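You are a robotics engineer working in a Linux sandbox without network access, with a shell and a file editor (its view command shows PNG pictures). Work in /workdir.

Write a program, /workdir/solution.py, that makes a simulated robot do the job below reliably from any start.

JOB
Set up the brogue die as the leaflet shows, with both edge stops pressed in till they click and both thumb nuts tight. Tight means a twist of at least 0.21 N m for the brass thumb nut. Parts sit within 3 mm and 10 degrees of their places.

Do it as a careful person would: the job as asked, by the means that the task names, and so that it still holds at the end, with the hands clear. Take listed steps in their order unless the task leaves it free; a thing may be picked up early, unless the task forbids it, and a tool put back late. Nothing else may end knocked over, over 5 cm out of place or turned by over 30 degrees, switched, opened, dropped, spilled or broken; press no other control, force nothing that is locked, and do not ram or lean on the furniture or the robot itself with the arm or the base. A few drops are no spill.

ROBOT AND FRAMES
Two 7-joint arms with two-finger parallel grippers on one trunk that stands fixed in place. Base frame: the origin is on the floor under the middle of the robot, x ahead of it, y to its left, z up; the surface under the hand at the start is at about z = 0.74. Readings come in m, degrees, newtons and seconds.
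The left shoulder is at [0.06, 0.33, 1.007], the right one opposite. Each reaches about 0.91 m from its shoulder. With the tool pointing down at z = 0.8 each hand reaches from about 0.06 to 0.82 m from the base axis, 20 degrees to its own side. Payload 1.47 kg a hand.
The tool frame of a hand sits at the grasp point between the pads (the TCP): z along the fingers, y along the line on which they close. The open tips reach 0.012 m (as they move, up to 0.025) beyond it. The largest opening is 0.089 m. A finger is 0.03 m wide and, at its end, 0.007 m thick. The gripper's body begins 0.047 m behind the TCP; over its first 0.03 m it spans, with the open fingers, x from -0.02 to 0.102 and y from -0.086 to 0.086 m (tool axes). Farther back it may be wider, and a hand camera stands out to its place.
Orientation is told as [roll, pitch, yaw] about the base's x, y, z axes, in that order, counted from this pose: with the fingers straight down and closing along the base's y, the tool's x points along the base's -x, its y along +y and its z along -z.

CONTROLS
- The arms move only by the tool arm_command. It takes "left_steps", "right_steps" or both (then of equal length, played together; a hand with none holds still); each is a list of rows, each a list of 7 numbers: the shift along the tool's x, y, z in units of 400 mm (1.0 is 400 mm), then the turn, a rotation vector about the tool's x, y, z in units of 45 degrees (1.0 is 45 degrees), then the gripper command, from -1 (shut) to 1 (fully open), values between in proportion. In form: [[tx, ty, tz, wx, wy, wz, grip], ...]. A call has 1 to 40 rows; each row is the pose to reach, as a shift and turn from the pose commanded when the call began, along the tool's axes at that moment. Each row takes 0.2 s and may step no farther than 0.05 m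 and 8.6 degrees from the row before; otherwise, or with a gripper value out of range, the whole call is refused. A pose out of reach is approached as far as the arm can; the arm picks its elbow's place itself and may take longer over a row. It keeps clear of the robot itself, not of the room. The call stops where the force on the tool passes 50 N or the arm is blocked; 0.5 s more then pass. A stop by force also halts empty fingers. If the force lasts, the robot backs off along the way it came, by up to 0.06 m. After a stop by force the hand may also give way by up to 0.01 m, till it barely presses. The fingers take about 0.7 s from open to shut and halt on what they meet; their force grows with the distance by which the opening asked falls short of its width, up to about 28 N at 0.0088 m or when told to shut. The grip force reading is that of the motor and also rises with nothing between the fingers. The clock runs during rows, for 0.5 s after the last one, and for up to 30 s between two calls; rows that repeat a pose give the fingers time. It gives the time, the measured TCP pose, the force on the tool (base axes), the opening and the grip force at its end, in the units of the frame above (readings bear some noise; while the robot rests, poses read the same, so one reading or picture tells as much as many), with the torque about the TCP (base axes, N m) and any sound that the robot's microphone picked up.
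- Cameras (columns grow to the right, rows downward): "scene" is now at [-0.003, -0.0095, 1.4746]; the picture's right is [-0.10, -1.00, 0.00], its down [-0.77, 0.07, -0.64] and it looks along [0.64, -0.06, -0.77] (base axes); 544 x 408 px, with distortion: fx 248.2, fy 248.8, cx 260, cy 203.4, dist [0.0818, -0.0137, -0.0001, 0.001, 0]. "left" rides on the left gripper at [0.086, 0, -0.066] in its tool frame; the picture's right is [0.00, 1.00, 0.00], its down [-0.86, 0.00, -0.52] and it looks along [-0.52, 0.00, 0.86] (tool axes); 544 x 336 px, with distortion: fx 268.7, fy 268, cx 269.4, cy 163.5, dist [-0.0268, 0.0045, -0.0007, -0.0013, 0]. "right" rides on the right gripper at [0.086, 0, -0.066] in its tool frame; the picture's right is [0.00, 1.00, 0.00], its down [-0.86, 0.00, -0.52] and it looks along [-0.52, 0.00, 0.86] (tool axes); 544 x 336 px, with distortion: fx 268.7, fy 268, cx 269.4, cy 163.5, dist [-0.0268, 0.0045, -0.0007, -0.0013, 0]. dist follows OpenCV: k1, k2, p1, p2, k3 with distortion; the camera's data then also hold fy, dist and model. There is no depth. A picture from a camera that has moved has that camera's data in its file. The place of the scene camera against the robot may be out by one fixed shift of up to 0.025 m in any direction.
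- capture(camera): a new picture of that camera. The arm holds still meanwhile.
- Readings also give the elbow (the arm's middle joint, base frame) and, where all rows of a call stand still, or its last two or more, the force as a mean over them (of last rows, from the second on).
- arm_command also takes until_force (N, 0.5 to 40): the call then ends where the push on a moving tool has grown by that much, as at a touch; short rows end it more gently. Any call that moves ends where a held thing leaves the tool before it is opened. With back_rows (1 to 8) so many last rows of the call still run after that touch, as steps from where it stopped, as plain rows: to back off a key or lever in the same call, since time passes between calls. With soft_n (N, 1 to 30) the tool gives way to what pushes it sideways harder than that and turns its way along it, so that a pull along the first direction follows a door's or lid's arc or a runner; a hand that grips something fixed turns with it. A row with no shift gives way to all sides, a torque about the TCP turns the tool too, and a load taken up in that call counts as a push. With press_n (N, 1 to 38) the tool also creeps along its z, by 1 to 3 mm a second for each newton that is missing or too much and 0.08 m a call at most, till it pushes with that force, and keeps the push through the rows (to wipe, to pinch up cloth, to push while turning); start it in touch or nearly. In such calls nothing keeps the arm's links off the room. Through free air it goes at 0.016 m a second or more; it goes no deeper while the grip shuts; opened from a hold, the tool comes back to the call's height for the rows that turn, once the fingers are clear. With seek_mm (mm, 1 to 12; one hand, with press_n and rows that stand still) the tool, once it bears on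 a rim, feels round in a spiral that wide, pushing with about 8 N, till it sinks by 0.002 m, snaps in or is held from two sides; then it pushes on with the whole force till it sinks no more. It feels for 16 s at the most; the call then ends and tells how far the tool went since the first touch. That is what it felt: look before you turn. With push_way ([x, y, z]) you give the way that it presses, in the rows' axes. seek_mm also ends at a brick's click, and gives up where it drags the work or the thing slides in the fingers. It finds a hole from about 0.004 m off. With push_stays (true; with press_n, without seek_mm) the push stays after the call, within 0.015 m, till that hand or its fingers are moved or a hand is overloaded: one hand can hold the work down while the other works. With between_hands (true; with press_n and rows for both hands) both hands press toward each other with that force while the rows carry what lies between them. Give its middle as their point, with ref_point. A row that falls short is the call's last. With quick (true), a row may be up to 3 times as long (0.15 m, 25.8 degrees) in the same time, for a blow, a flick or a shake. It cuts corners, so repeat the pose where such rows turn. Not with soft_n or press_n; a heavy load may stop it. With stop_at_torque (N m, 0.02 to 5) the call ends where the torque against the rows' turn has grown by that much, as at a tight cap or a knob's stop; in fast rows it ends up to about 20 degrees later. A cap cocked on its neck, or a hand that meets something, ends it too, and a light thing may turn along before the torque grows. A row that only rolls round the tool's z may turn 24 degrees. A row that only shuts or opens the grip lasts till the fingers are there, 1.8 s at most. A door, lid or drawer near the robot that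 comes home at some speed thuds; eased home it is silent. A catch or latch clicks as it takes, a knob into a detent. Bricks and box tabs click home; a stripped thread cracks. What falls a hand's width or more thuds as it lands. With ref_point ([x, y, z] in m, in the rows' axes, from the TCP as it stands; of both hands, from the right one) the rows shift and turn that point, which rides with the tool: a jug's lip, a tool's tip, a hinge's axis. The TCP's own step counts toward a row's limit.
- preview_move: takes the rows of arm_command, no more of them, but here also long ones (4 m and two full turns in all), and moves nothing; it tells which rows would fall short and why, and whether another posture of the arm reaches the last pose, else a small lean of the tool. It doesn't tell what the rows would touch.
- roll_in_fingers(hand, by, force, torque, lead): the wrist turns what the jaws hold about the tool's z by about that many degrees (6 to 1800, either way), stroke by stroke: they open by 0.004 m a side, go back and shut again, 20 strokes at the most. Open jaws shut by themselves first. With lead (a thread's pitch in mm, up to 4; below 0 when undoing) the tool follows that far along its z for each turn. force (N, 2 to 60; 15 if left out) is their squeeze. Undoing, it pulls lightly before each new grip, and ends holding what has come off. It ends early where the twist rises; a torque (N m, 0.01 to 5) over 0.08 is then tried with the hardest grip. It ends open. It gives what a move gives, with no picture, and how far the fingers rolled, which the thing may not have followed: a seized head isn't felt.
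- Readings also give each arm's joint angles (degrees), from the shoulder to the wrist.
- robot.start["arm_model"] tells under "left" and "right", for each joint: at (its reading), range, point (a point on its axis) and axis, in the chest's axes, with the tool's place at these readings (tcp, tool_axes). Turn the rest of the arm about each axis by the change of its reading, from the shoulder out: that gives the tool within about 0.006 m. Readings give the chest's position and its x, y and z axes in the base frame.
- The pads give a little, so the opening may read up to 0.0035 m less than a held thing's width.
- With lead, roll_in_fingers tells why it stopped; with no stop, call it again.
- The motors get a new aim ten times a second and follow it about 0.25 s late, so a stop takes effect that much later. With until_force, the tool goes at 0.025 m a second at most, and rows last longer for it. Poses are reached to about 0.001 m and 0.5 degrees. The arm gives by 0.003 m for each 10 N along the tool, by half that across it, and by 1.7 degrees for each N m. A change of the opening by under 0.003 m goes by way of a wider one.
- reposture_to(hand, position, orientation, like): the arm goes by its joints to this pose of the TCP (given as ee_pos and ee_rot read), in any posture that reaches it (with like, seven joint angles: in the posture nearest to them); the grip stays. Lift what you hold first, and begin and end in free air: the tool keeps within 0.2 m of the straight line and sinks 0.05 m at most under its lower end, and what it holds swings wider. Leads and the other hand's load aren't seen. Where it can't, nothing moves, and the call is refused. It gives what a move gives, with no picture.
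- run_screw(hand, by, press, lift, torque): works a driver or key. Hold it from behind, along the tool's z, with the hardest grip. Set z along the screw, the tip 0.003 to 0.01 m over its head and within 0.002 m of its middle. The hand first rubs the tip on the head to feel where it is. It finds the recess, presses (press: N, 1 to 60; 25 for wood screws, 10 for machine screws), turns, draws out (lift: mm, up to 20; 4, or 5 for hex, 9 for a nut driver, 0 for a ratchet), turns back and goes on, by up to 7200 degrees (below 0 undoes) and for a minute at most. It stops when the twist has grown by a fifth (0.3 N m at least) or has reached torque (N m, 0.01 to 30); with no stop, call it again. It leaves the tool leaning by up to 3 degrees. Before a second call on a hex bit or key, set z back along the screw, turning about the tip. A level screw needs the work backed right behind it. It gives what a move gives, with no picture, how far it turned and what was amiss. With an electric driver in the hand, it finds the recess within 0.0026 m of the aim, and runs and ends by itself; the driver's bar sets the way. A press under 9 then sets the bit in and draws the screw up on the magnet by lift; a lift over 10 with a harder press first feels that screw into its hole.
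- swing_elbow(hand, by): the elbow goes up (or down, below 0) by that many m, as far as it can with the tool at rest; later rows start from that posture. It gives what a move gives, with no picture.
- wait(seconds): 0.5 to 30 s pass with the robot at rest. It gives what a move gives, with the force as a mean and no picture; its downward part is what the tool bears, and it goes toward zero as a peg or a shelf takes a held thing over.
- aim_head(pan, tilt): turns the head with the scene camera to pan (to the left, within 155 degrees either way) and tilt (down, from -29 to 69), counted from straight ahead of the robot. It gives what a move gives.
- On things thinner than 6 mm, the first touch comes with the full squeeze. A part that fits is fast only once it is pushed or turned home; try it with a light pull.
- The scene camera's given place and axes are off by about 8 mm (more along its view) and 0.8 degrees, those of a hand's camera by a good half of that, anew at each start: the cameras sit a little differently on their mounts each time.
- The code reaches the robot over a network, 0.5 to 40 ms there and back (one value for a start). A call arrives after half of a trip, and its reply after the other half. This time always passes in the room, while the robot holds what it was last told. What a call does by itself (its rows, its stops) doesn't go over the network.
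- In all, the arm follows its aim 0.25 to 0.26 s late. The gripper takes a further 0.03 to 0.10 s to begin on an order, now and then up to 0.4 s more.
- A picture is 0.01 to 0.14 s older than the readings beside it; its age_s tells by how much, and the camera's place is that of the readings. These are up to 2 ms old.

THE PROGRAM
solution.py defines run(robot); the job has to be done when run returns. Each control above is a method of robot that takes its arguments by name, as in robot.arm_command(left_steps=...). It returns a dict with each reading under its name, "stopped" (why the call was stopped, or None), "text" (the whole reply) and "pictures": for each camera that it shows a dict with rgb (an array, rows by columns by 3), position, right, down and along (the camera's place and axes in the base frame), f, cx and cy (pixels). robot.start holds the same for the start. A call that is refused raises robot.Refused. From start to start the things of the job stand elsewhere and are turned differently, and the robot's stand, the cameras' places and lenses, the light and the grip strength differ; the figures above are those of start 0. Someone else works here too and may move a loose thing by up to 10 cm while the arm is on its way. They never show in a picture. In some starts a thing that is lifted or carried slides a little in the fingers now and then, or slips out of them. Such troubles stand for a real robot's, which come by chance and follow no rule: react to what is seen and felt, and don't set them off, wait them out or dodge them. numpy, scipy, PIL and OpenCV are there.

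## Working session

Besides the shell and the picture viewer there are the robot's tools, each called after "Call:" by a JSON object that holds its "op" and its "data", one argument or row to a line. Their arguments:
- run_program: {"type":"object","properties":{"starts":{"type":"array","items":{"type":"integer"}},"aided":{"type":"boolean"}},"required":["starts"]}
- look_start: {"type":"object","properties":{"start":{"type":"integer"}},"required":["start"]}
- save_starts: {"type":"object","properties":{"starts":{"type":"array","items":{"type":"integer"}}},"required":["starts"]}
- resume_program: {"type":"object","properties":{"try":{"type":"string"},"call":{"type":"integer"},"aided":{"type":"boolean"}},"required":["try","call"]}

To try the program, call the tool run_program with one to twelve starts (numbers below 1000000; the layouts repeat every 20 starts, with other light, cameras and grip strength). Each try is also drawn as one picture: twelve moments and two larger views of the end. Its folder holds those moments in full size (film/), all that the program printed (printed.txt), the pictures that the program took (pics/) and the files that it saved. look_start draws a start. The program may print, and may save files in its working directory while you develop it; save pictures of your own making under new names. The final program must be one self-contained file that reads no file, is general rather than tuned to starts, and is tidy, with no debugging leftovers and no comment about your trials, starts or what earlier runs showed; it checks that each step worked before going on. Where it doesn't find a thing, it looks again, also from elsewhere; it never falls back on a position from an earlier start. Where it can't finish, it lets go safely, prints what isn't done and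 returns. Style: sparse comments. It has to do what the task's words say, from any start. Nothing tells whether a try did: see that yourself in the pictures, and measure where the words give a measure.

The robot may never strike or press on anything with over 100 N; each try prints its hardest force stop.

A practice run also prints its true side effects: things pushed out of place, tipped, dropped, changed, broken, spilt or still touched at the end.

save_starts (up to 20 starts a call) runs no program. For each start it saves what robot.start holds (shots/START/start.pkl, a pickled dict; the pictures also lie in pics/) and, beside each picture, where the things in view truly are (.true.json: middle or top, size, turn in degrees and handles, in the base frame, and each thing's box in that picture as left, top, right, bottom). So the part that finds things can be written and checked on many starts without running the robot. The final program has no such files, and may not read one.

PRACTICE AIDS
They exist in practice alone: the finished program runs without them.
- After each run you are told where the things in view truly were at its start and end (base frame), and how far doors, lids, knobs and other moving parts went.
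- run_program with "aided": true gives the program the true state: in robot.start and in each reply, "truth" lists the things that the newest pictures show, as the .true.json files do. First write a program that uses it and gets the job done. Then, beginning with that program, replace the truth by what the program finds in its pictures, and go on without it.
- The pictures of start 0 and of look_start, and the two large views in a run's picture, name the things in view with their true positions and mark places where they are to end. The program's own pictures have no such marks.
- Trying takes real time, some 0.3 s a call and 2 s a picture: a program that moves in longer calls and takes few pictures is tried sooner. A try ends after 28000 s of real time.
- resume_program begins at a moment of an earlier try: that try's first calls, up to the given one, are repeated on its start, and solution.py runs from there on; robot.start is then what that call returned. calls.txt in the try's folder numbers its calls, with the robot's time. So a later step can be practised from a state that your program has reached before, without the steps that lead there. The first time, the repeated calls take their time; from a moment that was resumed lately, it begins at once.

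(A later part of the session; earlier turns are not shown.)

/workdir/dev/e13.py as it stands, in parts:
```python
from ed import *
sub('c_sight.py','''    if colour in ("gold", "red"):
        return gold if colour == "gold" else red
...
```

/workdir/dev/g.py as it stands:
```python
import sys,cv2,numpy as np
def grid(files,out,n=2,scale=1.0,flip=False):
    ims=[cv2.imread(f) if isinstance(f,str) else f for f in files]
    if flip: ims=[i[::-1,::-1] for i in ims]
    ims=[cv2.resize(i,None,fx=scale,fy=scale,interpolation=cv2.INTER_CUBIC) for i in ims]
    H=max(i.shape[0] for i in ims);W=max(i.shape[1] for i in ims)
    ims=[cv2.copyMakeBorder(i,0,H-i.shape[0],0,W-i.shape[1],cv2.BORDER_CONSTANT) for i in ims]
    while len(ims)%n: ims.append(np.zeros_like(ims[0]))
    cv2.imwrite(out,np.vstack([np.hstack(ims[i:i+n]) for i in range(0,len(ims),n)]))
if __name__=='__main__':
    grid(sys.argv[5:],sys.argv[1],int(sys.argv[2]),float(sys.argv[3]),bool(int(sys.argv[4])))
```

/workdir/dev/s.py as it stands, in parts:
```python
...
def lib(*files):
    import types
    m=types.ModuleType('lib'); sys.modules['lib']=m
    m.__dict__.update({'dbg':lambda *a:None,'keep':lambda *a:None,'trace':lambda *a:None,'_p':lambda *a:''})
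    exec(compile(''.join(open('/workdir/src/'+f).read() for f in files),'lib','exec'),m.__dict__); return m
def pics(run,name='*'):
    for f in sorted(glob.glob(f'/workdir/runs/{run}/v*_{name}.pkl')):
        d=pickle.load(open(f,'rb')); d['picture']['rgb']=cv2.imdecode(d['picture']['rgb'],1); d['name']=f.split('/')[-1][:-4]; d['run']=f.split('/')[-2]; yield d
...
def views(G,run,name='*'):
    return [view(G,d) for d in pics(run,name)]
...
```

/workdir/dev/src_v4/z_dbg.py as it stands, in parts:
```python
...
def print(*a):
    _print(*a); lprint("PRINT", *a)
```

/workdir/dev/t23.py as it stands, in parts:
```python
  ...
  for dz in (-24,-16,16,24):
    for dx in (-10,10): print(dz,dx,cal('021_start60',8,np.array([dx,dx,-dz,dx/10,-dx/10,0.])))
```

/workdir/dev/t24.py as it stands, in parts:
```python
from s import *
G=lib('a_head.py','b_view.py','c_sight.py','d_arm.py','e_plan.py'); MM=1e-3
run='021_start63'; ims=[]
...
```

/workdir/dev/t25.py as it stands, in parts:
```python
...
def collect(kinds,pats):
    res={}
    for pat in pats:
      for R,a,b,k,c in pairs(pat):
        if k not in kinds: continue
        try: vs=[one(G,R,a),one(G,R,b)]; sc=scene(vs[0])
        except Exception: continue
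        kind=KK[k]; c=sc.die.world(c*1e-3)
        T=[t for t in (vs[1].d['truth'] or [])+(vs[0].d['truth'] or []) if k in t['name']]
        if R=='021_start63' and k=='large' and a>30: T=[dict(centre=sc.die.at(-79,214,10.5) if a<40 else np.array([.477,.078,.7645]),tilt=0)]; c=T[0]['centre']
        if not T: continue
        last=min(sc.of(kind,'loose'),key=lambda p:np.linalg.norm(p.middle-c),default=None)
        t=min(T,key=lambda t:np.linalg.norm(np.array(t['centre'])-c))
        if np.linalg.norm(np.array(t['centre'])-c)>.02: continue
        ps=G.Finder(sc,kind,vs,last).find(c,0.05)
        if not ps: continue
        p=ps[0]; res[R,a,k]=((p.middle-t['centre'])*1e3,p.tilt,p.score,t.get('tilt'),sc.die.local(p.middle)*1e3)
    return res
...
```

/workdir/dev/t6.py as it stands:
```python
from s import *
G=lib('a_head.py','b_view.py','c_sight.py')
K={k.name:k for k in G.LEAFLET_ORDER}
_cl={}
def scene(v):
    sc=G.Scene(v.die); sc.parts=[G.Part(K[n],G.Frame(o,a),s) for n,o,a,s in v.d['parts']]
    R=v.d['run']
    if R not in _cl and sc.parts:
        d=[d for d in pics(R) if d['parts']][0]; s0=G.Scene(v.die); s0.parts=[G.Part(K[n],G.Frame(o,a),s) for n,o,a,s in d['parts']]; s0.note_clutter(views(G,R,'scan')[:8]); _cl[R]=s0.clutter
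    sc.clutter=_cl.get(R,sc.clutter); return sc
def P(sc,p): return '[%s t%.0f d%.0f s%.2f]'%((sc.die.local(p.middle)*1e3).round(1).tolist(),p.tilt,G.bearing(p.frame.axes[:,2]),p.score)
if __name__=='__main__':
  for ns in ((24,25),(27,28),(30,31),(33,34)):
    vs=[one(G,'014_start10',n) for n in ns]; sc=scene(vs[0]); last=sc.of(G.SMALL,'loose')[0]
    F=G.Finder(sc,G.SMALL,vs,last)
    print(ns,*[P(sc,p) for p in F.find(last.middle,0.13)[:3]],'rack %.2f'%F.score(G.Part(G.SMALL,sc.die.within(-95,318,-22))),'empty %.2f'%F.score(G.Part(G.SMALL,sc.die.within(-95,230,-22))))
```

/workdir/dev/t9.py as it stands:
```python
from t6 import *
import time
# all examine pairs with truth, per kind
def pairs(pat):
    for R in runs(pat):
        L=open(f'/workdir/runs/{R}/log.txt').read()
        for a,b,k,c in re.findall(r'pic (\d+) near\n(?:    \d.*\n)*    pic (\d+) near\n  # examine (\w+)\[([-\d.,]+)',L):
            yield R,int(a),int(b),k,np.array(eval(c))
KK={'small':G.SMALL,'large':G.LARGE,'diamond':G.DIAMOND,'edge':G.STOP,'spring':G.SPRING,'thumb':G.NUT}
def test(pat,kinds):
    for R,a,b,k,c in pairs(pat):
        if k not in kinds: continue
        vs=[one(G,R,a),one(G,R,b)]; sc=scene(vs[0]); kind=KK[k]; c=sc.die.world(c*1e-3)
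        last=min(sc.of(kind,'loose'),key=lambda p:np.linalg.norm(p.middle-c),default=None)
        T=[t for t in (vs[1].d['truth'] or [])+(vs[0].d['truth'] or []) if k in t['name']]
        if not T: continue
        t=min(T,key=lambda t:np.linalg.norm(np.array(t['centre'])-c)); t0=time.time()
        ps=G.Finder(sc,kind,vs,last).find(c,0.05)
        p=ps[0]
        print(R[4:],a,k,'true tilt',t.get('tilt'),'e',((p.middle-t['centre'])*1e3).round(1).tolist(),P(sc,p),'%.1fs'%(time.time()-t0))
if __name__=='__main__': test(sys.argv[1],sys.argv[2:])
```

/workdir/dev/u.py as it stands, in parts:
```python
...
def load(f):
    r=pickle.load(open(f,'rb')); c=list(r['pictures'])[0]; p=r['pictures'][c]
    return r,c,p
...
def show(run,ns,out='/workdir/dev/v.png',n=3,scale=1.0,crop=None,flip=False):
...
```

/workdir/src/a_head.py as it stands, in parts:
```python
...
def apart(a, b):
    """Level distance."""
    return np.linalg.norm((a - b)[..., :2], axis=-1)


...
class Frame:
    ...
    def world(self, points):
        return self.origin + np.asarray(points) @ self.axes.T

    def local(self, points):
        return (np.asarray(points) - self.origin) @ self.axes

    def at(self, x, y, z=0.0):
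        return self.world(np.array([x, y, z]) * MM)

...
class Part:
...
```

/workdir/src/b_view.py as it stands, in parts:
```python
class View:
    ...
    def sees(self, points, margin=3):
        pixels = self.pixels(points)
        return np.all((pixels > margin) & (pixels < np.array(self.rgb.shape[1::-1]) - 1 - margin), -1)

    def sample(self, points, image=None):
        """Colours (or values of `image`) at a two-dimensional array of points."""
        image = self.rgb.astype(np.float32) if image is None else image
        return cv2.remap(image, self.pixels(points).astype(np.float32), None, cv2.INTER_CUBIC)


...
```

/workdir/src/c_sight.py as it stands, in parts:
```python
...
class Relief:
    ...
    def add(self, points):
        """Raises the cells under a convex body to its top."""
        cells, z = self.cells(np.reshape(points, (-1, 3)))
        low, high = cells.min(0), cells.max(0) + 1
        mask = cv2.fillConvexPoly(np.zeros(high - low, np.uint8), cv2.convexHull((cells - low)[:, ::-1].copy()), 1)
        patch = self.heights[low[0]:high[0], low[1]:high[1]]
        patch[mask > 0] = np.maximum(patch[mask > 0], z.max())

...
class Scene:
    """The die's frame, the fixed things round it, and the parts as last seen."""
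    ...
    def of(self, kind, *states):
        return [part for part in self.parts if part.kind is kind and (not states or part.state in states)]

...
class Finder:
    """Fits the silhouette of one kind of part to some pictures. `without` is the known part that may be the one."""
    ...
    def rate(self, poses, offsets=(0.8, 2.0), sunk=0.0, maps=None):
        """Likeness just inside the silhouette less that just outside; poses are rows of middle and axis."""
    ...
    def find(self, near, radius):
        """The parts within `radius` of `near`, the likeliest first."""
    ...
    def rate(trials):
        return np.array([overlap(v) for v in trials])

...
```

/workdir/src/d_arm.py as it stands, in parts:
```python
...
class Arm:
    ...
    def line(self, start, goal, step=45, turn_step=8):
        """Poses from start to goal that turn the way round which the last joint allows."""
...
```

```bash
cd /workdir; L=runs/022_start73/log.txt; n=$(grep -n "slipped" $L | head -1 | cut -d: -f1); sed -n "$((n-4)),$((n+2))p" $L | cut -c1-220; sed -n "$((n+3)),\$p" $L | grep "PART\|PRINT\|# plan\|shove\|leant\|passed\|# examine" | cut -c1-170 | head -60
```

```text
    125 r 9 t308 p 589.7,192.4,805.5 h45 l35 e -1.7,1.3,1.1 a0.2 F -0.1,-0.9,-0.7 T0.00 w18.8/18.5 q11,-28,9,20 until=8 
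    126 r 2 t309 p 590.2,191.9,805.5 h45 l35 e -1.2,0.8,1.1 a0.1 F 0.2,-1.0,-0.6 T-0.01 w9.1/0.0 q10,-28,9,20  
    127 r 2 t310 p 590.4,192.1,810.7 h45 l35 e -1.0,1.0,0.3 a0.1 F 1.2,-1.0,-1.4 T-0.01 w9.1/0.0 q11,-27,10,19 until=12 
    128 r 21 t312 p 594.0,139.9,902.2 h38 l35 e -23.1,263.6,49.7 a37.5 F 0.7,-0.5,1.0 T0.04 w0.0/0.0 q11,-25,15,23  ['stopped in row 9 (right): the held thing left the tool =']
PRINT small punch: it slipped out of the fingers; looking again
    129 r 2 t313 p 593.2,141.5,900.4 h38 l35 e -0.8,1.6,-1.8 a0.7 F 0.7,1.0,0.2 T0.02 w18.8/18.5 q12,-24,16,22  
    130 r 7 t315 p 592.9,142.2,932.8 h38 l35 e -1.1,2.3,-1.4 a0.7 F 0.3,-0.2,-1.1 T0.03 w18.8/18.5 q14,-22,20,20  
  # examine small[-124.3,131.8,-3.0 tilt90 dir-178 s0.29 loose] small[-104.3,131.9,-3.0 tilt90 dir-1 s0.25 loose] small[-40.0,274.0,2.5 tilt0 dir0 s0.20 stored]
  # examine small[192.3,208.9,-31.8 tilt90 dir-180 s0.30 loose] small[132.3,228.9,-22.0 tilt90 dir88 s0.10 loose] small[132.4,245.1,-22.0 tilt90 dir-89 s0.07 loose]
  # examine small[-43.6,272.2,10.6 tilt11 dir-135 s0.42 loose] small[-43.7,254.2,-9.8 tilt90 dir-97 s0.35 loose] small[-24.1,365.5,-31.8 tilt90 dir-1 s0.14 loose]
  # examine small[0.0,88.0,10.0 tilt0 dir0 s0.43 loose] small[0.0,22.0,10.0 tilt0 dir0 s0.40 loose] small[-0.0,-22.0,10.0 tilt0 dir0 s0.40 loose]
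  # examine small[0.0,66.0,10.0 tilt0 dir0 s0.48 loose] small[0.0,88.0,10.0 tilt0 dir0 s0.47 loose] small[-0.0,-22.0,10.0 tilt0 dir0 s0.38 loose]
  # examine small[0.0,22.0,10.0 tilt0 dir0 s0.39 loose] small[-0.0,-22.0,10.0 tilt0 dir0 s0.39 loose] small[-117.0,127.1,1.3 tilt90 dir1 s0.27 loose]
  # examine small[-122.6,-126.4,1.3 tilt90 dir-3 s0.33 loose] small[-144.4,-124.8,21.5 tilt0 dir0 s0.18 loose] small[-102.2,-125.4,1.3 tilt90 dir-172 s0.18 loose]
  # examine small[-125.8,132.1,-3.0 tilt90 dir-178 s0.27 loose] small[-109.5,132.6,-3.0 tilt90 dir-174 s0.22 loose] small[-145.3,122.9,21.5 tilt0 dir0 s0.19 loose]
  # examine small[-13.0,-0.0,10.0 tilt0 dir0 s0.55 seated] small[-0.0,-22.0,10.0 tilt0 dir0 s0.35 loose] small[-0.0,-88.0,10.0 tilt0 dir0 s0.33 loose]
  # examine small[197.0,-156.0,-28.1 tilt104 dir-95 s0.40 loose] small[195.5,-137.0,-12.0 tilt20 dir127 s0.39 loose] small[195.9,-172.6,-16.0 tilt140 dir-88 s0.35 loose]
  # examine small[192.8,-148.1,-14.0 tilt33 dir100 s0.43 loose] small[194.7,-170.3,-31.8 tilt90 dir-87 s0.37 loose] small[193.6,-127.2,-31.8 tilt90 dir-95 s0.30 loose]
  # PART small[192.8,-148.1,-14.0 tilt33 dir100 s0.43 loose] (-13, -44)
  # plan shift right cost 45 h0 l45 -> h-90 l45 [-210. -160.  -36.] open 41.0 27 True
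    223 r 3 t518 p 825.1,-227.3,826.0 h-0 l47 e 3.0,0.8,17.9 a2.3 F -5.6,-0.3,1.2 T-0.01 w41.2/41.0 q-15,-20,-6,33  ['stops so far: 1, the hardest at 51 N', 'stopped in r
PRINT small punch: the arm did not get there; looking again
  # examine small[183.1,-219.9,-31.8 tilt90 dir170 s0.17 loose] small[132.8,-100.6,-22.0 tilt90 dir88 s0.15 loose] small[132.8,-77.7,-22.0 tilt90 dir-88 s0.11 loose]
  # examine small[189.6,-219.7,-31.8 tilt90 dir177 s0.25 loose] small[132.5,-251.5,1.0 tilt0 dir0 s0.12 loose]
  # examine small[132.0,-107.0,-22.0 tilt90 dir-89 s0.12 loose] small[132.0,-87.5,-22.0 tilt90 dir90 s0.11 loose]
  # examine small[134.3,111.9,-11.5 tilt0 dir0 s0.17 loose] small[132.2,-92.2,-22.0 tilt90 dir-89 s0.09 loose]
  # examine small[-123.9,-126.2,1.3 tilt90 dir-5 s0.34 loose] small[-146.6,-112.8,1.3 tilt90 dir102 s0.21 loose] small[-103.3,-125.7,1.3 tilt90 dir-171 s0.18 loose]
  # examine small[-125.7,132.0,-3.0 tilt90 dir-178 s0.28 loose] small[-147.6,121.3,21.5 tilt0 dir0 s0.19 loose] small[-107.8,132.0,-3.0 tilt90 dir-176 s0.18 loose]
  # examine small[134.0,110.9,-11.5 tilt0 dir0 s0.18 loose] small[134.3,140.9,-11.5 tilt0 dir0 s0.16 loose] small[132.5,-91.9,-22.0 tilt90 dir90 s0.09 loose]
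  # PART small[-123.9,-126.2,1.3 tilt90 dir-5 s0.34 loose] (-13, -44)
  # plan lay right cost 32 h-5 l0 -> h90 l0 [-210.  -25.  -32.] open 18.5 126 True
PRINT small punch: the fingers did not shut on it; looking again
  # examine small[-123.8,-126.0,1.3 tilt90 dir-4 s0.23 loose] small[-144.2,-124.3,21.5 tilt0 dir0 s0.19 loose] small[-104.0,-125.9,1.3 tilt90 dir-1 s0.19 loose]
  # examine small[-116.0,132.1,-3.0 tilt90 dir-176 s0.28 loose] small[-135.2,132.3,-3.0 tilt90 dir-180 s0.23 loose] small[-147.4,121.7,21.5 tilt0 dir0 s0.18 loose]
  # examine small[-108.7,-126.4,1.3 tilt90 dir-174 s0.23 loose] small[-137.5,-125.8,1.3 tilt90 dir-9 s0.21 loose]
  # examine small[132.8,157.9,-11.5 tilt0 dir0 s0.18 loose] small[132.5,124.6,-22.0 tilt90 dir89 s0.11 loose]
  # examine small[131.8,-104.2,-22.0 tilt90 dir-88 s0.10 loose]
  # examine small[131.7,-106.6,-22.0 tilt90 dir-88 s0.13 loose] small[131.4,-87.0,-22.0 tilt90 dir89 s0.12 loose]
  # PART small[-116.0,132.1,-3.0 tilt90 dir-176 s0.28 loose] (-13, -44)
  # plan shift left cost 59 h-90 l25 -> h90 l25 [-250.  160.  -36.] open 60.0 28 True
PRINT small punch: the fingers did not shut on it; looking again
  # examine small[-136.0,125.8,1.3 tilt90 dir7 s0.24 loose] small[-94.9,134.3,-3.0 tilt90 dir-78 s0.20 loose] small[-118.1,130.8,-3.0 tilt90 dir-177 s0.19 loose]
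  # examine small[-136.3,125.5,1.3 tilt90 dir7 s0.24 loose] small[-116.9,130.8,-3.0 tilt90 dir-177 s0.19 loose] small[-95.2,128.7,21.5 tilt0 dir0 s0.17 loose]
  # examine small[-146.8,-129.5,2.5 tilt0 dir0 s0.25 loose] small[-110.8,-127.4,1.3 tilt90 dir-172 s0.22 loose] small[-130.4,-131.8,-3.0 tilt90 dir-1 s0.11 loose]
  # examine small[-13.0,-0.0,10.0 tilt0 dir0 s0.54 seated] small[0.0,88.0,10.0 tilt0 dir0 s0.51 loose] small[0.0,22.0,10.0 tilt0 dir0 s0.42 loose]
  # examine small[-13.0,44.0,10.0 tilt0 dir0 s0.52 seated] small[0.0,66.0,10.0 tilt0 dir0 s0.34 loose] small[-90.8,109.4,-3.0 tilt90 dir-86 s0.28 loose]
  # examine small[134.1,109.3,-11.5 tilt0 dir0 s0.19 loose] small[132.2,128.9,-22.0 tilt90 dir-89 s0.12 loose] small[132.6,-88.3,-22.0 tilt90 dir-88 s0.09 loose]
  # examine small[131.2,23.4,2.5 tilt0 dir0 s0.17 loose] small[131.7,-94.1,1.0 tilt0 dir0 s0.16 loose] small[132.1,-113.1,-22.0 tilt90 dir87 s0.12 loose]
  # examine small[132.5,-86.6,1.0 tilt0 dir0 s0.13 loose] small[131.6,-103.9,-22.0 tilt90 dir-89 s0.12 loose]
  # examine small[134.6,150.1,-11.5 tilt0 dir0 s0.17 loose] small[133.2,116.4,-11.5 tilt0 dir0 s0.14 loose] small[132.2,168.3,-22.0 tilt90 dir-89 s0.13 loose]
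  # examine small[189.4,-220.5,-31.8 tilt90 dir175 s0.22 loose] small[134.5,-262.6,-11.5 tilt0 dir0 s0.16 loose]
  # examine small[-149.6,-107.0,-3.0 tilt90 dir95 s0.32 loose] small[-121.9,-126.7,1.3 tilt90 dir-177 s0.24 loose] small[-148.1,-124.6,21.5 tilt0 dir0 s0.20 loose]
  # PART small[0.0,66.0,10.0 tilt0 dir0 s0.34 loose] (-13, -44)
  # plan seat right cost 42 h105 l35 -> h0 l35 [-13. -44.   0.] open 18.5 24 True
PRINT small punch: the fingers did not shut on it; looking again
  # examine small[0.0,22.0,10.0 tilt0 dir0 s0.39 loose] small[-0.0,-22.0,10.0 tilt0 dir0 s0.39 loose] small[-90.9,108.0,-3.0 tilt90 dir91 s0.29 loose]
  # examine small[0.0,88.0,10.0 tilt0 dir0 s0.45 loose] small[-0.0,-22.0,10.0 tilt0 dir0 s0.39 loose] small[0.0,66.0,10.0 tilt0 dir0 s0.35 loose]
  # examine small[131.5,-87.4,1.0 tilt0 dir0 s0.17 loose] small[132.3,-114.9,1.0 tilt0 dir0 s0.15 loose]
  # examine small[101.4,-100.9,2.5 tilt0 dir0 s0.15 loose] small[131.6,-94.1,-22.0 tilt90 dir89 s0.11 loose]
  # examine small[-137.2,125.2,1.3 tilt90 dir8 s0.24 loose] small[-116.8,131.3,-3.0 tilt90 dir-3 s0.22 loose] small[-94.9,128.4,21.5 tilt0 dir0 s0.17 loose]
  # examine small[-147.1,-129.5,2.5 tilt0 dir0 s0.24 loose] small[-125.2,-127.5,1.3 tilt90 dir-3 s0.20 loose] small[-103.1,-125.8,1.3 tilt90 dir-168 s0.17 loose]
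  # examine small[132.8,159.5,-11.5 tilt0 dir0 s0.20 loose] small[132.2,130.9,-22.0 tilt90 dir89 s0.14 loose] small[132.2,112.3,-22.0 tilt90 dir89 s0.10 loose]
  # examine small[189.8,-219.6,-31.8 tilt90 dir178 s0.26 loose]
  # examine small[194.6,208.5,-12.9 tilt27 dir1 s0.28 loose] small[132.4,281.3,1.0 tilt0 dir0 s0.20 loose] small[132.8,90.0,-11.5 tilt0 dir0 s0.15 loose]
  # examine
  # PART small[0.0,88.0,10.0 tilt0 dir0 s0.45 loose] (-13, -44)
  # plan seat right cost 45 h90 l30 -> h0 l30 [-13. -44.   0.] open 18.5 5 True
```

```bash
cd /workdir/dev; L=../runs/022_start73/log.txt; n=$(grep -n "slipped" $L | head -1 | cut -d: -f1); sed -n "$((n+3)),\$p" $L | grep "pic \|# " | cut -c1-150 | head -24; grep "^    223 " $L | cut -c150-500; python -c "
from u import *
import glob
ns=[int(f.split('/')[-1][1:4]) for f in sorted(glob.glob('../runs/022_start73/v*_near.pkl'))][:2]
show('022_start73',ns+[ns[1]+1,ns[1]+2],n=2,scale=1.4)"
```

```text
    pic 026 near
    pic 027 near
  # examine small[-124.3,131.8,-3.0 tilt90 dir-178 s0.29 loose] small[-104.3,131.9,-3.0 tilt90 dir-1 s0.25 loose] small[-40.0,274.0,2.5 tilt0 dir0 s0.
    pic 028 scan
  # search small[192.5,209.4,-31.8 tilt90 dir180 s0.52 loose] small[-40.0,274.0,2.5 tilt0 dir0 s0.43 stored] small[-104.4,368.8,-31.8 tilt90 dir-5 s0.
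    pic 029 near
    pic 030 near
  # examine small[192.3,208.9,-31.8 tilt90 dir-180 s0.30 loose] small[132.3,228.9,-22.0 tilt90 dir88 s0.10 loose] small[132.4,245.1,-22.0 tilt90 dir-8
    pic 031 near
    pic 032 near
  # examine small[-43.6,272.2,10.6 tilt11 dir-135 s0.42 loose] small[-43.7,254.2,-9.8 tilt90 dir-97 s0.35 loose] small[-24.1,365.5,-31.8 tilt90 dir-1 
    pic 033 scan
  # search small[-105.6,132.3,20.0 tilt0 dir0 s0.28 loose] small[-149.6,62.3,-3.0 tilt90 dir93 s0.28 loose] small[-142.5,124.7,1.3 tilt90 dir-139 s0.2
    pic 034 scan
  # search small[0.0,66.0,10.0 tilt0 dir0 s0.54 loose] small[0.0,22.0,10.0 tilt0 dir0 s0.47 loose] small[-113.6,126.8,1.3 tilt90 dir3 s0.46 loose]
    pic 035 near
    pic 036 near
  # examine small[0.0,88.0,10.0 tilt0 dir0 s0.43 loose] small[0.0,22.0,10.0 tilt0 dir0 s0.40 loose] small[-0.0,-22.0,10.0 tilt0 dir0 s0.40 loose]
    pic 037 near
    pic 038 near
  # examine small[0.0,66.0,10.0 tilt0 dir0 s0.48 loose] small[0.0,88.0,10.0 tilt0 dir0 s0.47 loose] small[-0.0,-22.0,10.0 tilt0 dir0 s0.38 loose]
    pic 039 near
    pic 040 near
  # examine small[0.0,22.0,10.0 tilt0 dir0 s0.39 loose] small[-0.0,-22.0,10.0 tilt0 dir0 s0.39 loose] small[-117.0,127.1,1.3 tilt90 dir1 s0.27 loose]
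 51 N', 'stopped in row 3 (right): the force on the tool passed its limit at 51 N (the readings are from after the stop) =']
```

View /workdir/dev/v.png

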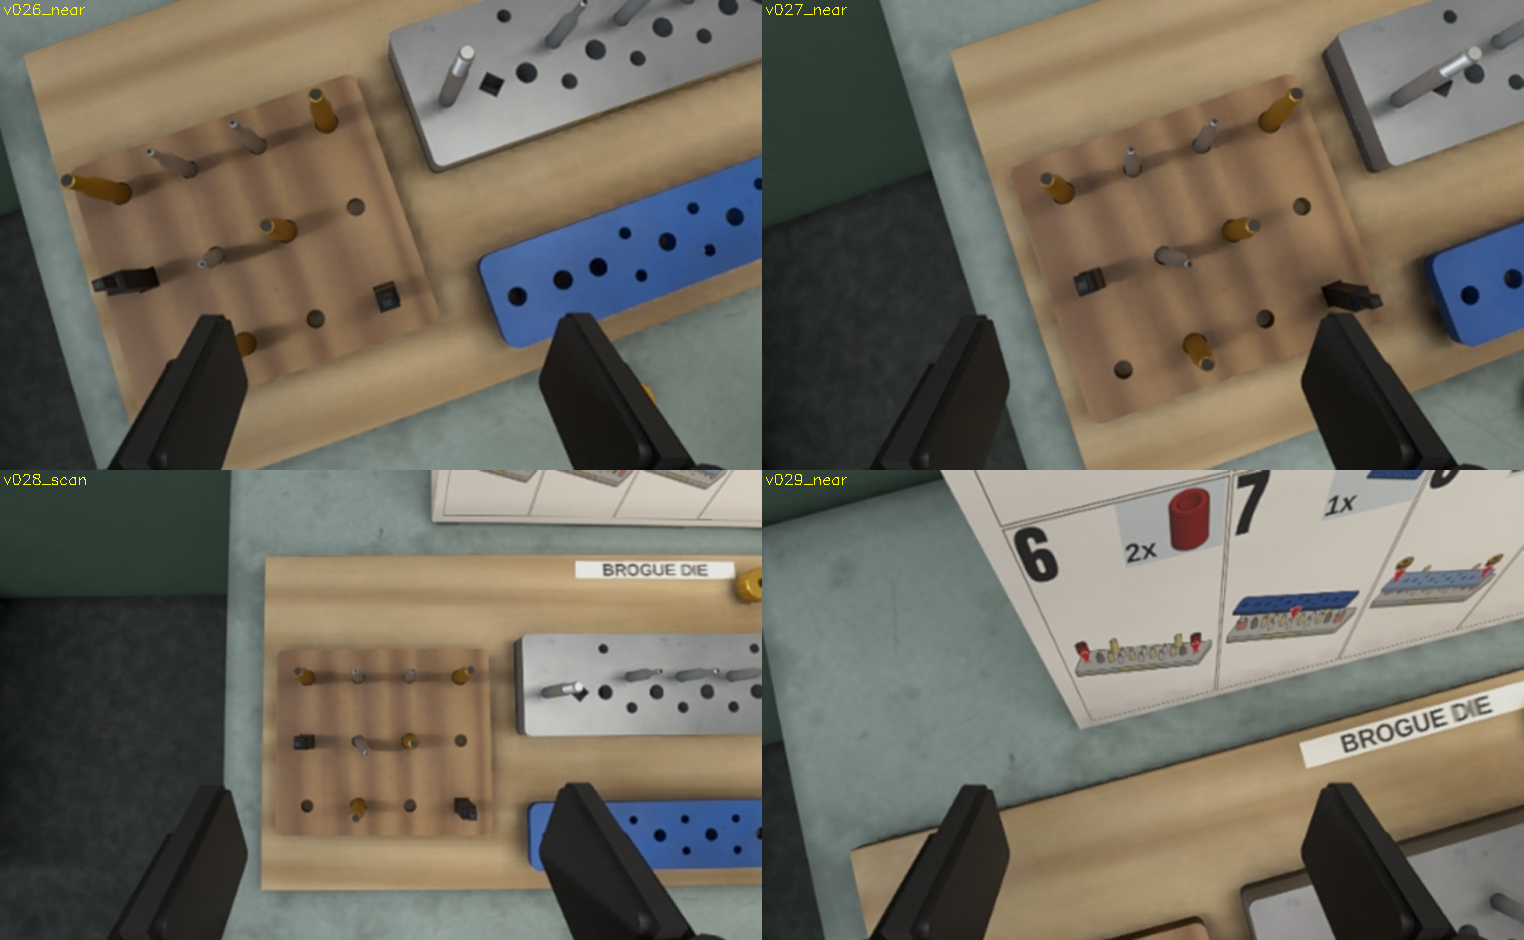

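```bash
cd /workdir/dev; cat ev.sh; for s in 72 75 76 77; do echo "== $s"; awk '/PRINT .*again/{n=7} n>0 && /PRINT|# examine|# plan|# search|shove/{print substr($0,1,165); n--}' ../runs/022_start$s/log.txt; grep "left the tool" ../runs/022_start$s/log.txt | cut -c1-60,130-200; done; grep "# search" ../runs/022_start73/log.txt | grep -n "274\|27[0-9]\.[0-9]," | cut -c1-160 | head -5
```

```text
# events after each let go / slip
awk '/LET GO|slipped/{f=1} f&&/# (LET GO|PART|plan|shove|press)|PRINT|Trace/{print NR": "$0} /# sees .*\] 0\.[3-9]|snap/{if(f&&0)f=0}' /workdir/runs/$1/log.txt | grep -vE "stored\]|let go for" | sed -E 's/ +# / /; s/ cost [0-9]+//; s/\.[0-9]([],])/\1/g; s/ +/ /g; s/; looking again//; s/ [0-9]+ True//; s/ open [0-9.]+//' | awk '/plan seat/{if(prev~/PART|PRINT/)print; prev=$0; next} {print; prev=$0}' | cut -c1-130
== 72
PRINT diamond punch: it slipped out of the fingers; looking again
  # examine diamond[-41.9,338.5,-8.5 tilt90 dir97 s0.74 loose] diamond[-40.0,318.0,2.5 tilt0 dir0 s0.37 stored] diamond[-45.6,354.2,-9.2 tilt90 dir-73 s0.19 loose]
  # plan store left cost 19 h-83 l65 -> h0 l-25 [-95. 186. -14.] open 21.0 10 True
  # examine diamond[-95.0,186.0,2.5 tilt0 dir0 s0.78 stored] diamond[-40.0,230.0,2.5 tilt0 dir0 s0.24 stored] diamond[-95.0,274.0,2.5 tilt0 dir0 s0.09 stored]
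  # plan seat left cost 27 h-90 l35 -> h-45 l35 [ 0. 88.  0.] open 15.5 24 True
  # plan seat right cost 33 h0 l35 -> h0 l35 [37. 66.  0.] open 23.0 15 True
  # plan seat right cost 7 h0 l35 -> h0 l35 [ 37. -66.   0.] open 23.0 12 True
PRINT spring: it is no longer where it was; looking again
  # examine spring[-268.0,-28.7,-22.0 tilt0 dir0 s0.97 loose] spring[-276.7,-15.1,-25.5 tilt90 dir119 s0.19 loose]
  # examine spring[-267.9,-28.6,-22.0 tilt0 dir0 s0.97 loose]
  # plan seat right cost 29 h-60 l35 -> h75 l35 [ -0. 115.  51.] open 35.0 30 True
  # examine stripper[-119.9,0.2,-7.4 tilt0 dir20 s1.00 loose]
  # plan seat right cost 14 h90 l10 -> h90 l10 [ 0.  0. 51.] open 70.0 48 True
  # examine stripper[0.1,-0.2,32.2 tilt0 dir-15 s1.00 loose]
PRINT thumb nut: it slipped out of the fingers; looking again
  # examine thumb[-31.9,-196.4,-14.0 tilt0 dir0 s0.82 loose] thumb[0.0,-115.0,51.0 tilt0 dir0 s0.00 seated]
  # plan seat right cost 4 h15 l25 -> h15 l25 [   0. -115.   51.] open 44.0 30 True
  # examine thumb[-167.8,-190.9,-14.0 tilt0 dir0 s0.96 loose]
  # plan seat right cost 27 h120 l25 -> h30 l25 [ -0. 115.  51.] open 44.0 33 True
PRINT The die is set up: punches in, edge stops clicked, plate on its springs, thumb nuts tight.
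    259 l 19 t547 p 590.2,287.1,915.7 h0 l35 e -42.1,226.4,4 row 7 (left): the held thing left the tool =']
    425 r 12 t873 p 600.3,-227.8,881.5 h15 l25 e -32.1,-82.6ow 7 (right): the held thing left the tool =']
== 75
PRINT diamond punch: the fingers did not shut on it; looking again
  # examine diamond[-95.0,186.0,2.5 tilt0 dir0 s0.69 stored] diamond[-40.0,230.0,2.5 tilt0 dir0 s0.21 stored] diamond[-95.0,274.0,2.5 tilt0 dir0 s0.09 stored]
  # plan seat left cost 54 h0 l35 -> h-45 l35 [  0. -88.   0.] open 15.5 24 True
  # plan seat left cost 22 h0 l35 -> h-45 l35 [-0. 88.  0.] open 15.5 12 True
  # plan seat right cost 29 h0 l35 -> h0 l35 [37. 66.  0.] open 23.0 12 True
  # plan seat right cost 6 h0 l35 -> h0 l35 [ 37. -66.   0.] open 23.0 12 True
  # examine spring[10.8,-308.0,-8.0 tilt0 dir0 s0.88 loose]
== 76
PRINT large punch: it slipped out of the fingers; looking again
  # examine large[0.0,-66.0,10.0 tilt0 dir0 s0.00 seated] large[-0.0,-22.0,10.0 tilt0 dir0 s0.00 seated] large[0.0,22.0,10.0 tilt0 dir0 s0.00 seated]
  # search large[-55.3,108.7,-16.3 tilt90 dir-132 s0.58 loose] large[-36.9,114.1,5.7 tilt90 dir49 s0.54 loose] large[0.0,-66.0,10.0 tilt0 dir0 s0.00 seated]
  # examine large[-41.7,111.6,1.5 tilt29 dir-11 s0.92 loose] large[0.0,22.0,10.0 tilt0 dir0 s0.00 seated] large[-0.0,66.0,10.0 tilt0 dir0 s0.00 seated]
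  # plan store left cost 15 h-11 l0 -> h0 l29 [-95. 274. -14.] open 21.5 9 True
  # examine large[-95.0,274.0,2.5 tilt0 dir0 s0.88 stored]
  # plan seat left cost 43 h45 l35 -> h0 l35 [  0. -66.   0.] open 21.5 15 True
PRINT large punch: it slipped out of the fingers; looking again
  # examine large[22.5,205.0,-8.3 tilt90 dir73 s0.91 loose] large[15.0,186.0,2.5 tilt0 dir0 s0.58 stored] large[29.1,222.4,-8.3 tilt90 dir-117 s0.33 loose]
  # plan store left cost 51 h-107 l45 -> h60 l-45 [-95. 274. -14.] open 21.5 3 True
  # examine large[-95.0,274.0,2.5 tilt0 dir0 s0.89 stored] large[-40.0,230.0,2.5 tilt0 dir0 s0.00 stored]
  # plan seat left cost 32 h45 l35 -> h0 l35 [ 0. 22.  0.] open 21.5 15 True
  # plan seat left cost 22 h0 l35 -> h0 l35 [-0. 66.  0.] open 21.5 12 True
  # plan seat left cost 35 h0 l35 -> h-45 l35 [ -0. -88.   0.] open 15.5 24 True
    178 l 21 t412 p 676.7,-40.6,899.6 h1 l35 e -4.4,4.8,49.8'stopped in row 16 (left): the held thing left the tool =']
    258 l 17 t556 p 694.4,210.0,900.1 h-15 l35 e 14.9,167.4, 7 (left): the held thing left the tool =']
== 77
PRINT large punch: it slipped out of the fingers; looking again
  # examine large[-44.4,210.6,-8.3 tilt90 dir-100 s0.90 loose] large[-48.9,193.8,10.5 tilt0 dir0 s0.50 loose] large[-41.5,226.3,-8.3 tilt90 dir80 s0.45 loose]
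  # examine large[-44.5,210.0,-8.3 tilt90 dir-101 s0.94 loose] large[-41.6,226.1,-8.3 tilt90 dir80 s0.45 loose] large[-47.7,191.5,10.5 tilt0 dir0 s0.33 loose]
  # plan lay left cost 19 h-101 l15 -> h-90 l15 [-210.  105.  -30.] open 21.5 124 True
  # examine large[-211.1,80.5,-30.3 tilt90 dir-90 s1.02 loose] large[-211.1,98.2,-30.3 tilt90 dir90 s0.54 loose]
  # plan store left cost 32 h90 l45 -> h60 l-45 [-95. 274. -14.] open 21.5 3 True
PRINT large punch: the fingers did not shut on it; looking again
  # examine large[-179.0,158.7,-30.3 tilt90 dir-91 s0.97 loose] large[-178.8,174.8,-30.3 tilt90 dir89 s0.57 loose] large[-177.9,140.8,-11.5 tilt0 dir0 s0.27 loose]
  # examine large[-179.2,158.5,-30.3 tilt90 dir-91 s1.02 loose] large[-178.9,177.9,-11.5 tilt0 dir0 s0.54 loose] large[-181.3,138.8,-30.3 tilt90 dir78 s0.30 loose]
  # plan shift left cost 30 h0 l0 -> h-0 l0 [-210.   80.  -36.] open 60.0 51 True
  # examine large[-201.9,80.1,-30.3 tilt90 dir-91 s0.92 loose] large[-201.6,99.7,-30.3 tilt90 dir89 s0.54 loose]
  # plan store left cost 40 h89 l45 -> h60 l-45 [-95. 274. -14.] open 21.5 3 True
  # examine large[-95.0,274.0,2.5 tilt0 dir0 s1.04 stored] large[-40.0,230.0,2.5 tilt0 dir0 s-0.12 stored]
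    189 l 19 t420 p 643.7,146.9,900.6 h-14 l35 e -35.5,198.4n row 9 (left): the held thing left the tool =']
1:  # search small[192.5,209.4,-31.8 tilt90 dir180 s0.52 loose] small[-40.0,274.0,2.5 tilt0 dir0 s0.43 stored] small[-104.4,368.8,-31.8 tilt90 dir-5 s0.37 loose
78:  # search small[159.7,137.8,-31.8 tilt90 dir-93 s0.48 loose] small[158.9,195.8,-31.8 tilt90 dir95 s0.48 loose] small[-40.0,274.0,2.5 tilt0 dir0 s0.46 stored
84:  # search small[159.5,143.6,-31.8 tilt90 dir94 s0.47 loose] small[159.1,194.4,-31.8 tilt90 dir95 s0.46 loose] small[-40.0,274.0,2.5 tilt0 dir0 s0.46 stored]
91:  # search small[159.2,187.3,-31.8 tilt90 dir95 s0.56 loose] small[-40.0,274.0,2.5 tilt0 dir0 s0.50 stored] small[159.7,156.4,-31.8 tilt90 dir94 s0.50 loose]
```

```bash
cd /workdir/dev; grep -B7 "diamond punch: the fingers did not" ../runs/022_start75/log.txt | cut -c1-150 | tail -5; cat > t29.py <<'EOF'
from s import *
G=lib('a_head.py','b_view.py','c_sight.py')
ims=[]
for R in ['021_start60','021_start63','021_start69','022_start70','022_start76','022_start78']:
    vs=views(G,R,'scan')[:8]; die=vs[0].die
    X,Y=np.meshgrid(np.arange(260,100,-1.),np.arange(400,-400,-1.),indexing='ij'); P=die.world(np.dstack([X,Y,X*0-36])*1e-3)
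    acc=np.zeros(X.shape+(3,)); best=np.full(X.shape,9.)
    for v in vs:
        d=np.where(v.sees(P),G.apart(P,v.position),9.); m=d<best; acc[m]=v.sample(P)[m]; best[m]=d[m]
    im=np.clip(acc[...,::-1],0,255).astype(np.uint8).copy()
    for x in (150,175): cv2.line(im,(0,260-x),(60,260-x),(0,0,255))
    for y in (-250,250): cv2.line(im,(400-y,0),(400-y,30),(0,0,255))
    cv2.putText(im,'%s %s'%(R[9:],(die.origin[:2]*1e3).round()),(3,150),0,.5,(0,255,255)); ims.append(im)
grid(ims,'v.png',2)
EOF
python t29.py
```

```text
    262 l 9 t571 p 585.6,106.9,817.1 h-0 l35 e -0.1,0.6,-3.3 a0.3 F 0.5,-0.1,-0.2 T0.01 w15.1/15.5 q6,-82,14,97 until=8 
    263 l 2 t572 p 585.5,107.1,817.1 h-0 l35 e -0.2,0.8,-3.3 a0.3 F -0.4,-0.2,-1.0 T-0.02 w10.8/0.0 q6,-82,14,97  
    264 l 2 t573 p 585.5,107.1,817.1 h-0 l35 e -0.2,0.8,-3.3 a0.3 F -0.2,-0.2,-0.2 T0.02 w14.9/15.5 q6,-82,14,97  
    265 l 7 t575 p 585.3,107.5,849.7 h-0 l35 e -0.4,1.2,-2.7 a0.3 F -0.5,-0.5,-1.2 T0.01 w14.9/15.5 q9,-72,15,87  
PRINT diamond punch: the fingers did not shut on it; looking again
```

View /workdir/dev/v.png

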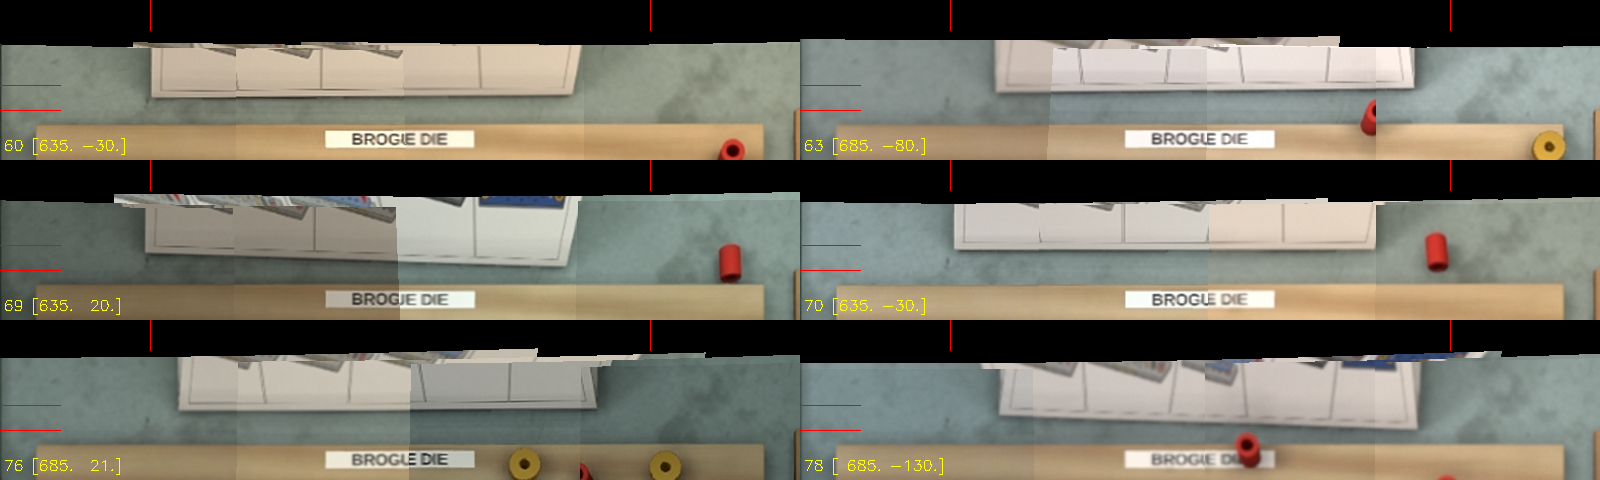

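```bash
cd /workdir/dev; cat > t30.py <<'EOF'
from t9 import *
_b={}
def before(R,kind):
    if (R,kind.name) not in _b:
        d=next(d for d in pics(R) if d['parts']); s0=G.Scene(G.Frame(*d['die'])); s0.parts=[G.Part(K[n],G.Frame(o,a),s) for n,o,a,s in d['parts']]
        _b.clear(); _b[R,kind.name]=[G.Finder(s0,kind,[v]) for v in views(G,R,'scan')[:8]]
    return _b[R,kind.name]
def old(R,p):
    pose=np.r_[p.middle,p.frame.axes[:,2]][None]
    fs=[f for f in before(R,p.kind) if f.views[0].sees(p.middle,15)]
    return sorted([(G.apart(f.views[0].position,p.middle),f.rate(pose,maps=f.maps)[0],f.rate(pose)[0]) for f in fs])
out=[]
for pat in sys.argv[2:]:
  seen={}
  for R,a,b,k,c in pairs(pat):
    if k not in('small','diamond'): continue
    seen[R,k]=seen.get((R,k),0)+1
    if seen[R,k]>(14 if R=='022_start73' else 5): continue
    vs=[one(G,R,a),one(G,R,b)]; sc=scene(vs[0]); kind=KK[k]; c=sc.die.world(c*1e-3)
    last=min(sc.of(kind,'loose'),key=lambda p:np.linalg.norm(p.middle-c),default=None)
    T=[t['centre'] for t in (vs[1].d['truth'] or [])+(vs[0].d['truth'] or []) if k in t['name']]
    if R=='022_start73': T=[sc.die.at(-43,272,4)]
    elif not T: continue
    for p in G.Finder(sc,kind,vs,last).find(c,0.13)[:5]:
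        d=min(np.linalg.norm(p.middle-t) for t in T)
        if d<.007 or d>.03: out.append((R,a,k,d<.007,sc.die.local(p.middle)*1e3,p.tilt,p.state,p.score,old(R,p)))
pickle.dump(out,open(sys.argv[1],'wb'))
EOF
(timeout 570 python t30.py o1.pkl 022 020 016 > r1.txt 2>&1 &); timeout 570 python t30.py o2.pkl 018 019 017; cat r1.txt; ls -la o1.pkl o2.pkl
```

```text
-rw-r--r-- 1 agent agent 54707 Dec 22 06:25 o1.pkl
-rw-r--r-- 1 agent agent 63917 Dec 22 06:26 o2.pkl
```

```bash
cd /workdir/dev; cat > t31.py <<'EOF'
import pickle,numpy as np
O=pickle.load(open('o1.pkl','rb'))+pickle.load(open('o2.pkl','rb'))
def f(o): return '%s:%d %s %s t%.0f %s s%.2f old %s'%(o[0][9:],o[1],o[2][:3],o[4].round().astype(int).tolist(),o[5],o[6][:3],o[7],' '.join('%.2f'%x[1] for x in o[8][:4]))
print('TRUE'); 
for o in O:
    if o[3] and (o[7]<.5 or max([x[1] for x in o[8]]+[0])>.2): print(' ',f(o))
print(len([o for o in O if o[3]]),'true; FALSE'); seen=set()
for o in O:
    key=(o[0],tuple((o[4][:2]/25).round()))
    if not o[3] and o[7]>.28 and key not in seen: seen.add(key); print(' ',f(o))
EOF
python t31.py
```

```text
TRUE
  22:41 sma [-95, 230, 2] t0 sto s0.71 old 0.34 0.43 0.00 0.20
  25:25 sma [-95, 230, 2] t0 sto s0.77 old 0.47 0.48 0.00 0.27
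  25:50 dia [-92, 193, 10] t0 loo s0.45 old 0.00 -0.01 0.01 -0.00
  26:24 sma [5, 146, -18] t90 loo s0.80 old -0.00 0.00 -0.01 0.00
  26:26 sma [9, 145, -18] t90 loo s0.85 old -0.03 0.00 -0.04 -0.00
  26:28 sma [12, 144, -18] t90 loo s0.84 old -0.06 0.00 -0.03 0.00
  26:30 sma [19, 142, -18] t90 loo s0.75 old 0.03 0.01 -0.09 0.18
  29:34 dia [0, -88, 10] t0 sea s0.64 old 0.40 0.11 0.10 0.06
  42:29 sma [-95, 230, 2] t0 sto s0.79 old 0.31 0.37 0.00 0.17
  45:28 sma [0, 189, 10] t0 loo s0.36 old -0.00 0.00 0.00 -0.01
  47:32 sma [-95, 230, 2] t0 sto s0.74 old 0.36 0.36 0.00 0.28
  59:28 sma [-10, 126, 24] t0 loo s0.47 old -0.02 -0.09 0.06 -0.05
  59:44 dia [5, 148, -13] t104 loo s0.48 old 0.02 0.02 0.01 0.01
48 true; FALSE
  73:26 sma [-124, 132, -3] t90 loo s0.29 old 0.20 0.19 0.12 0.03
  73:29 sma [192, 209, -32] t90 loo s0.30 old 0.44 0.02
  73:35 sma [0, 88, 10] t0 loo s0.43 old 0.42 0.03 0.37 0.06
  73:35 sma [0, 22, 10] t0 loo s0.40 old 0.28 0.22 0.09 0.10
  73:35 sma [0, -22, 10] t0 loo s0.40 old 0.36 0.16 0.09 0.09
  73:37 sma [0, 66, 10] t0 loo s0.48 old 0.50 0.26 0.10 0.08
  73:42 sma [-123, -126, 1] t90 loo s0.33 old 0.49 0.37 0.06 0.00
  73:47 sma [-13, 0, 10] t0 sea s0.55 old 0.27 0.31 0.14 0.14
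  73:47 sma [0, -88, 10] t0 loo s0.33 old 0.34 0.15 0.08 0.05
  73:52 sma [198, -139, -32] t90 loo s0.41 old 
  73:52 sma [198, -175, -32] t90 loo s0.32 old 
  73:54 sma [194, -127, -32] t90 loo s0.30 old -0.00 -0.01
  25:44 dia [-40, 230, 2] t0 sto s0.29 old 0.00 0.00 0.00 0.00
  25:46 dia [0, 88, 10] t0 sea s0.33 old 0.43 0.11 0.14 0.07
  26:26 sma [0, 88, 10] t0 loo s0.38 old 0.44 0.11 0.37 0.06
  26:28 sma [-115, 127, 2] t90 loo s0.29 old 0.35 0.49 0.03 0.00
  41:40 sma [-123, 132, -4] t90 loo s0.31 old 0.22 0.22 0.10 0.07
  41:42 sma [-151, 108, -4] t90 loo s0.39 old 0.05 0.01 0.13 0.00
  41:42 sma [-151, 59, -4] t90 loo s0.30 old 0.14 0.07 0.09 0.24
  41:42 sma [-152, 78, -4] t90 loo s0.30 old 0.07 0.08 0.02 0.11
  42:27 sma [-118, 127, 1] t90 loo s0.31 old 0.41 0.41 0.09 0.00
  45:31 sma [197, -5, -32] t90 loo s0.41 old 0.00 0.01
  45:31 sma [193, -25, -12] t0 loo s0.29 old 
  45:38 sma [155, 66, -32] t90 loo s0.42 old 0.25 0.19 0.26 0.22
  45:38 sma [0, 88, 10] t0 loo s0.33 old 0.39 0.07 0.32 0.08
  47:30 sma [-118, 127, 1] t90 loo s0.31 old 0.45 0.44 0.08 0.02
  50:28 sma [-123, 132, -3] t90 loo s0.29 old 0.19 0.17 0.11 0.01
  50:68 dia [-17, 256, -9] t90 loo s0.28 old -0.02 -0.02 -0.03 -0.02
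  56:23 sma [-13, 0, 10] t0 sea s0.56 old 0.26 0.35 0.14 0.15
  56:23 sma [0, -22, 10] t0 loo s0.36 old 0.40 0.18 0.10 0.10
  56:23 sma [0, 66, 10] t0 loo s0.34 old 0.47 0.25 0.12 0.10
  59:30 sma [-152, 108, -3] t90 loo s0.36 old 0.05 0.24 0.09 0.01
```

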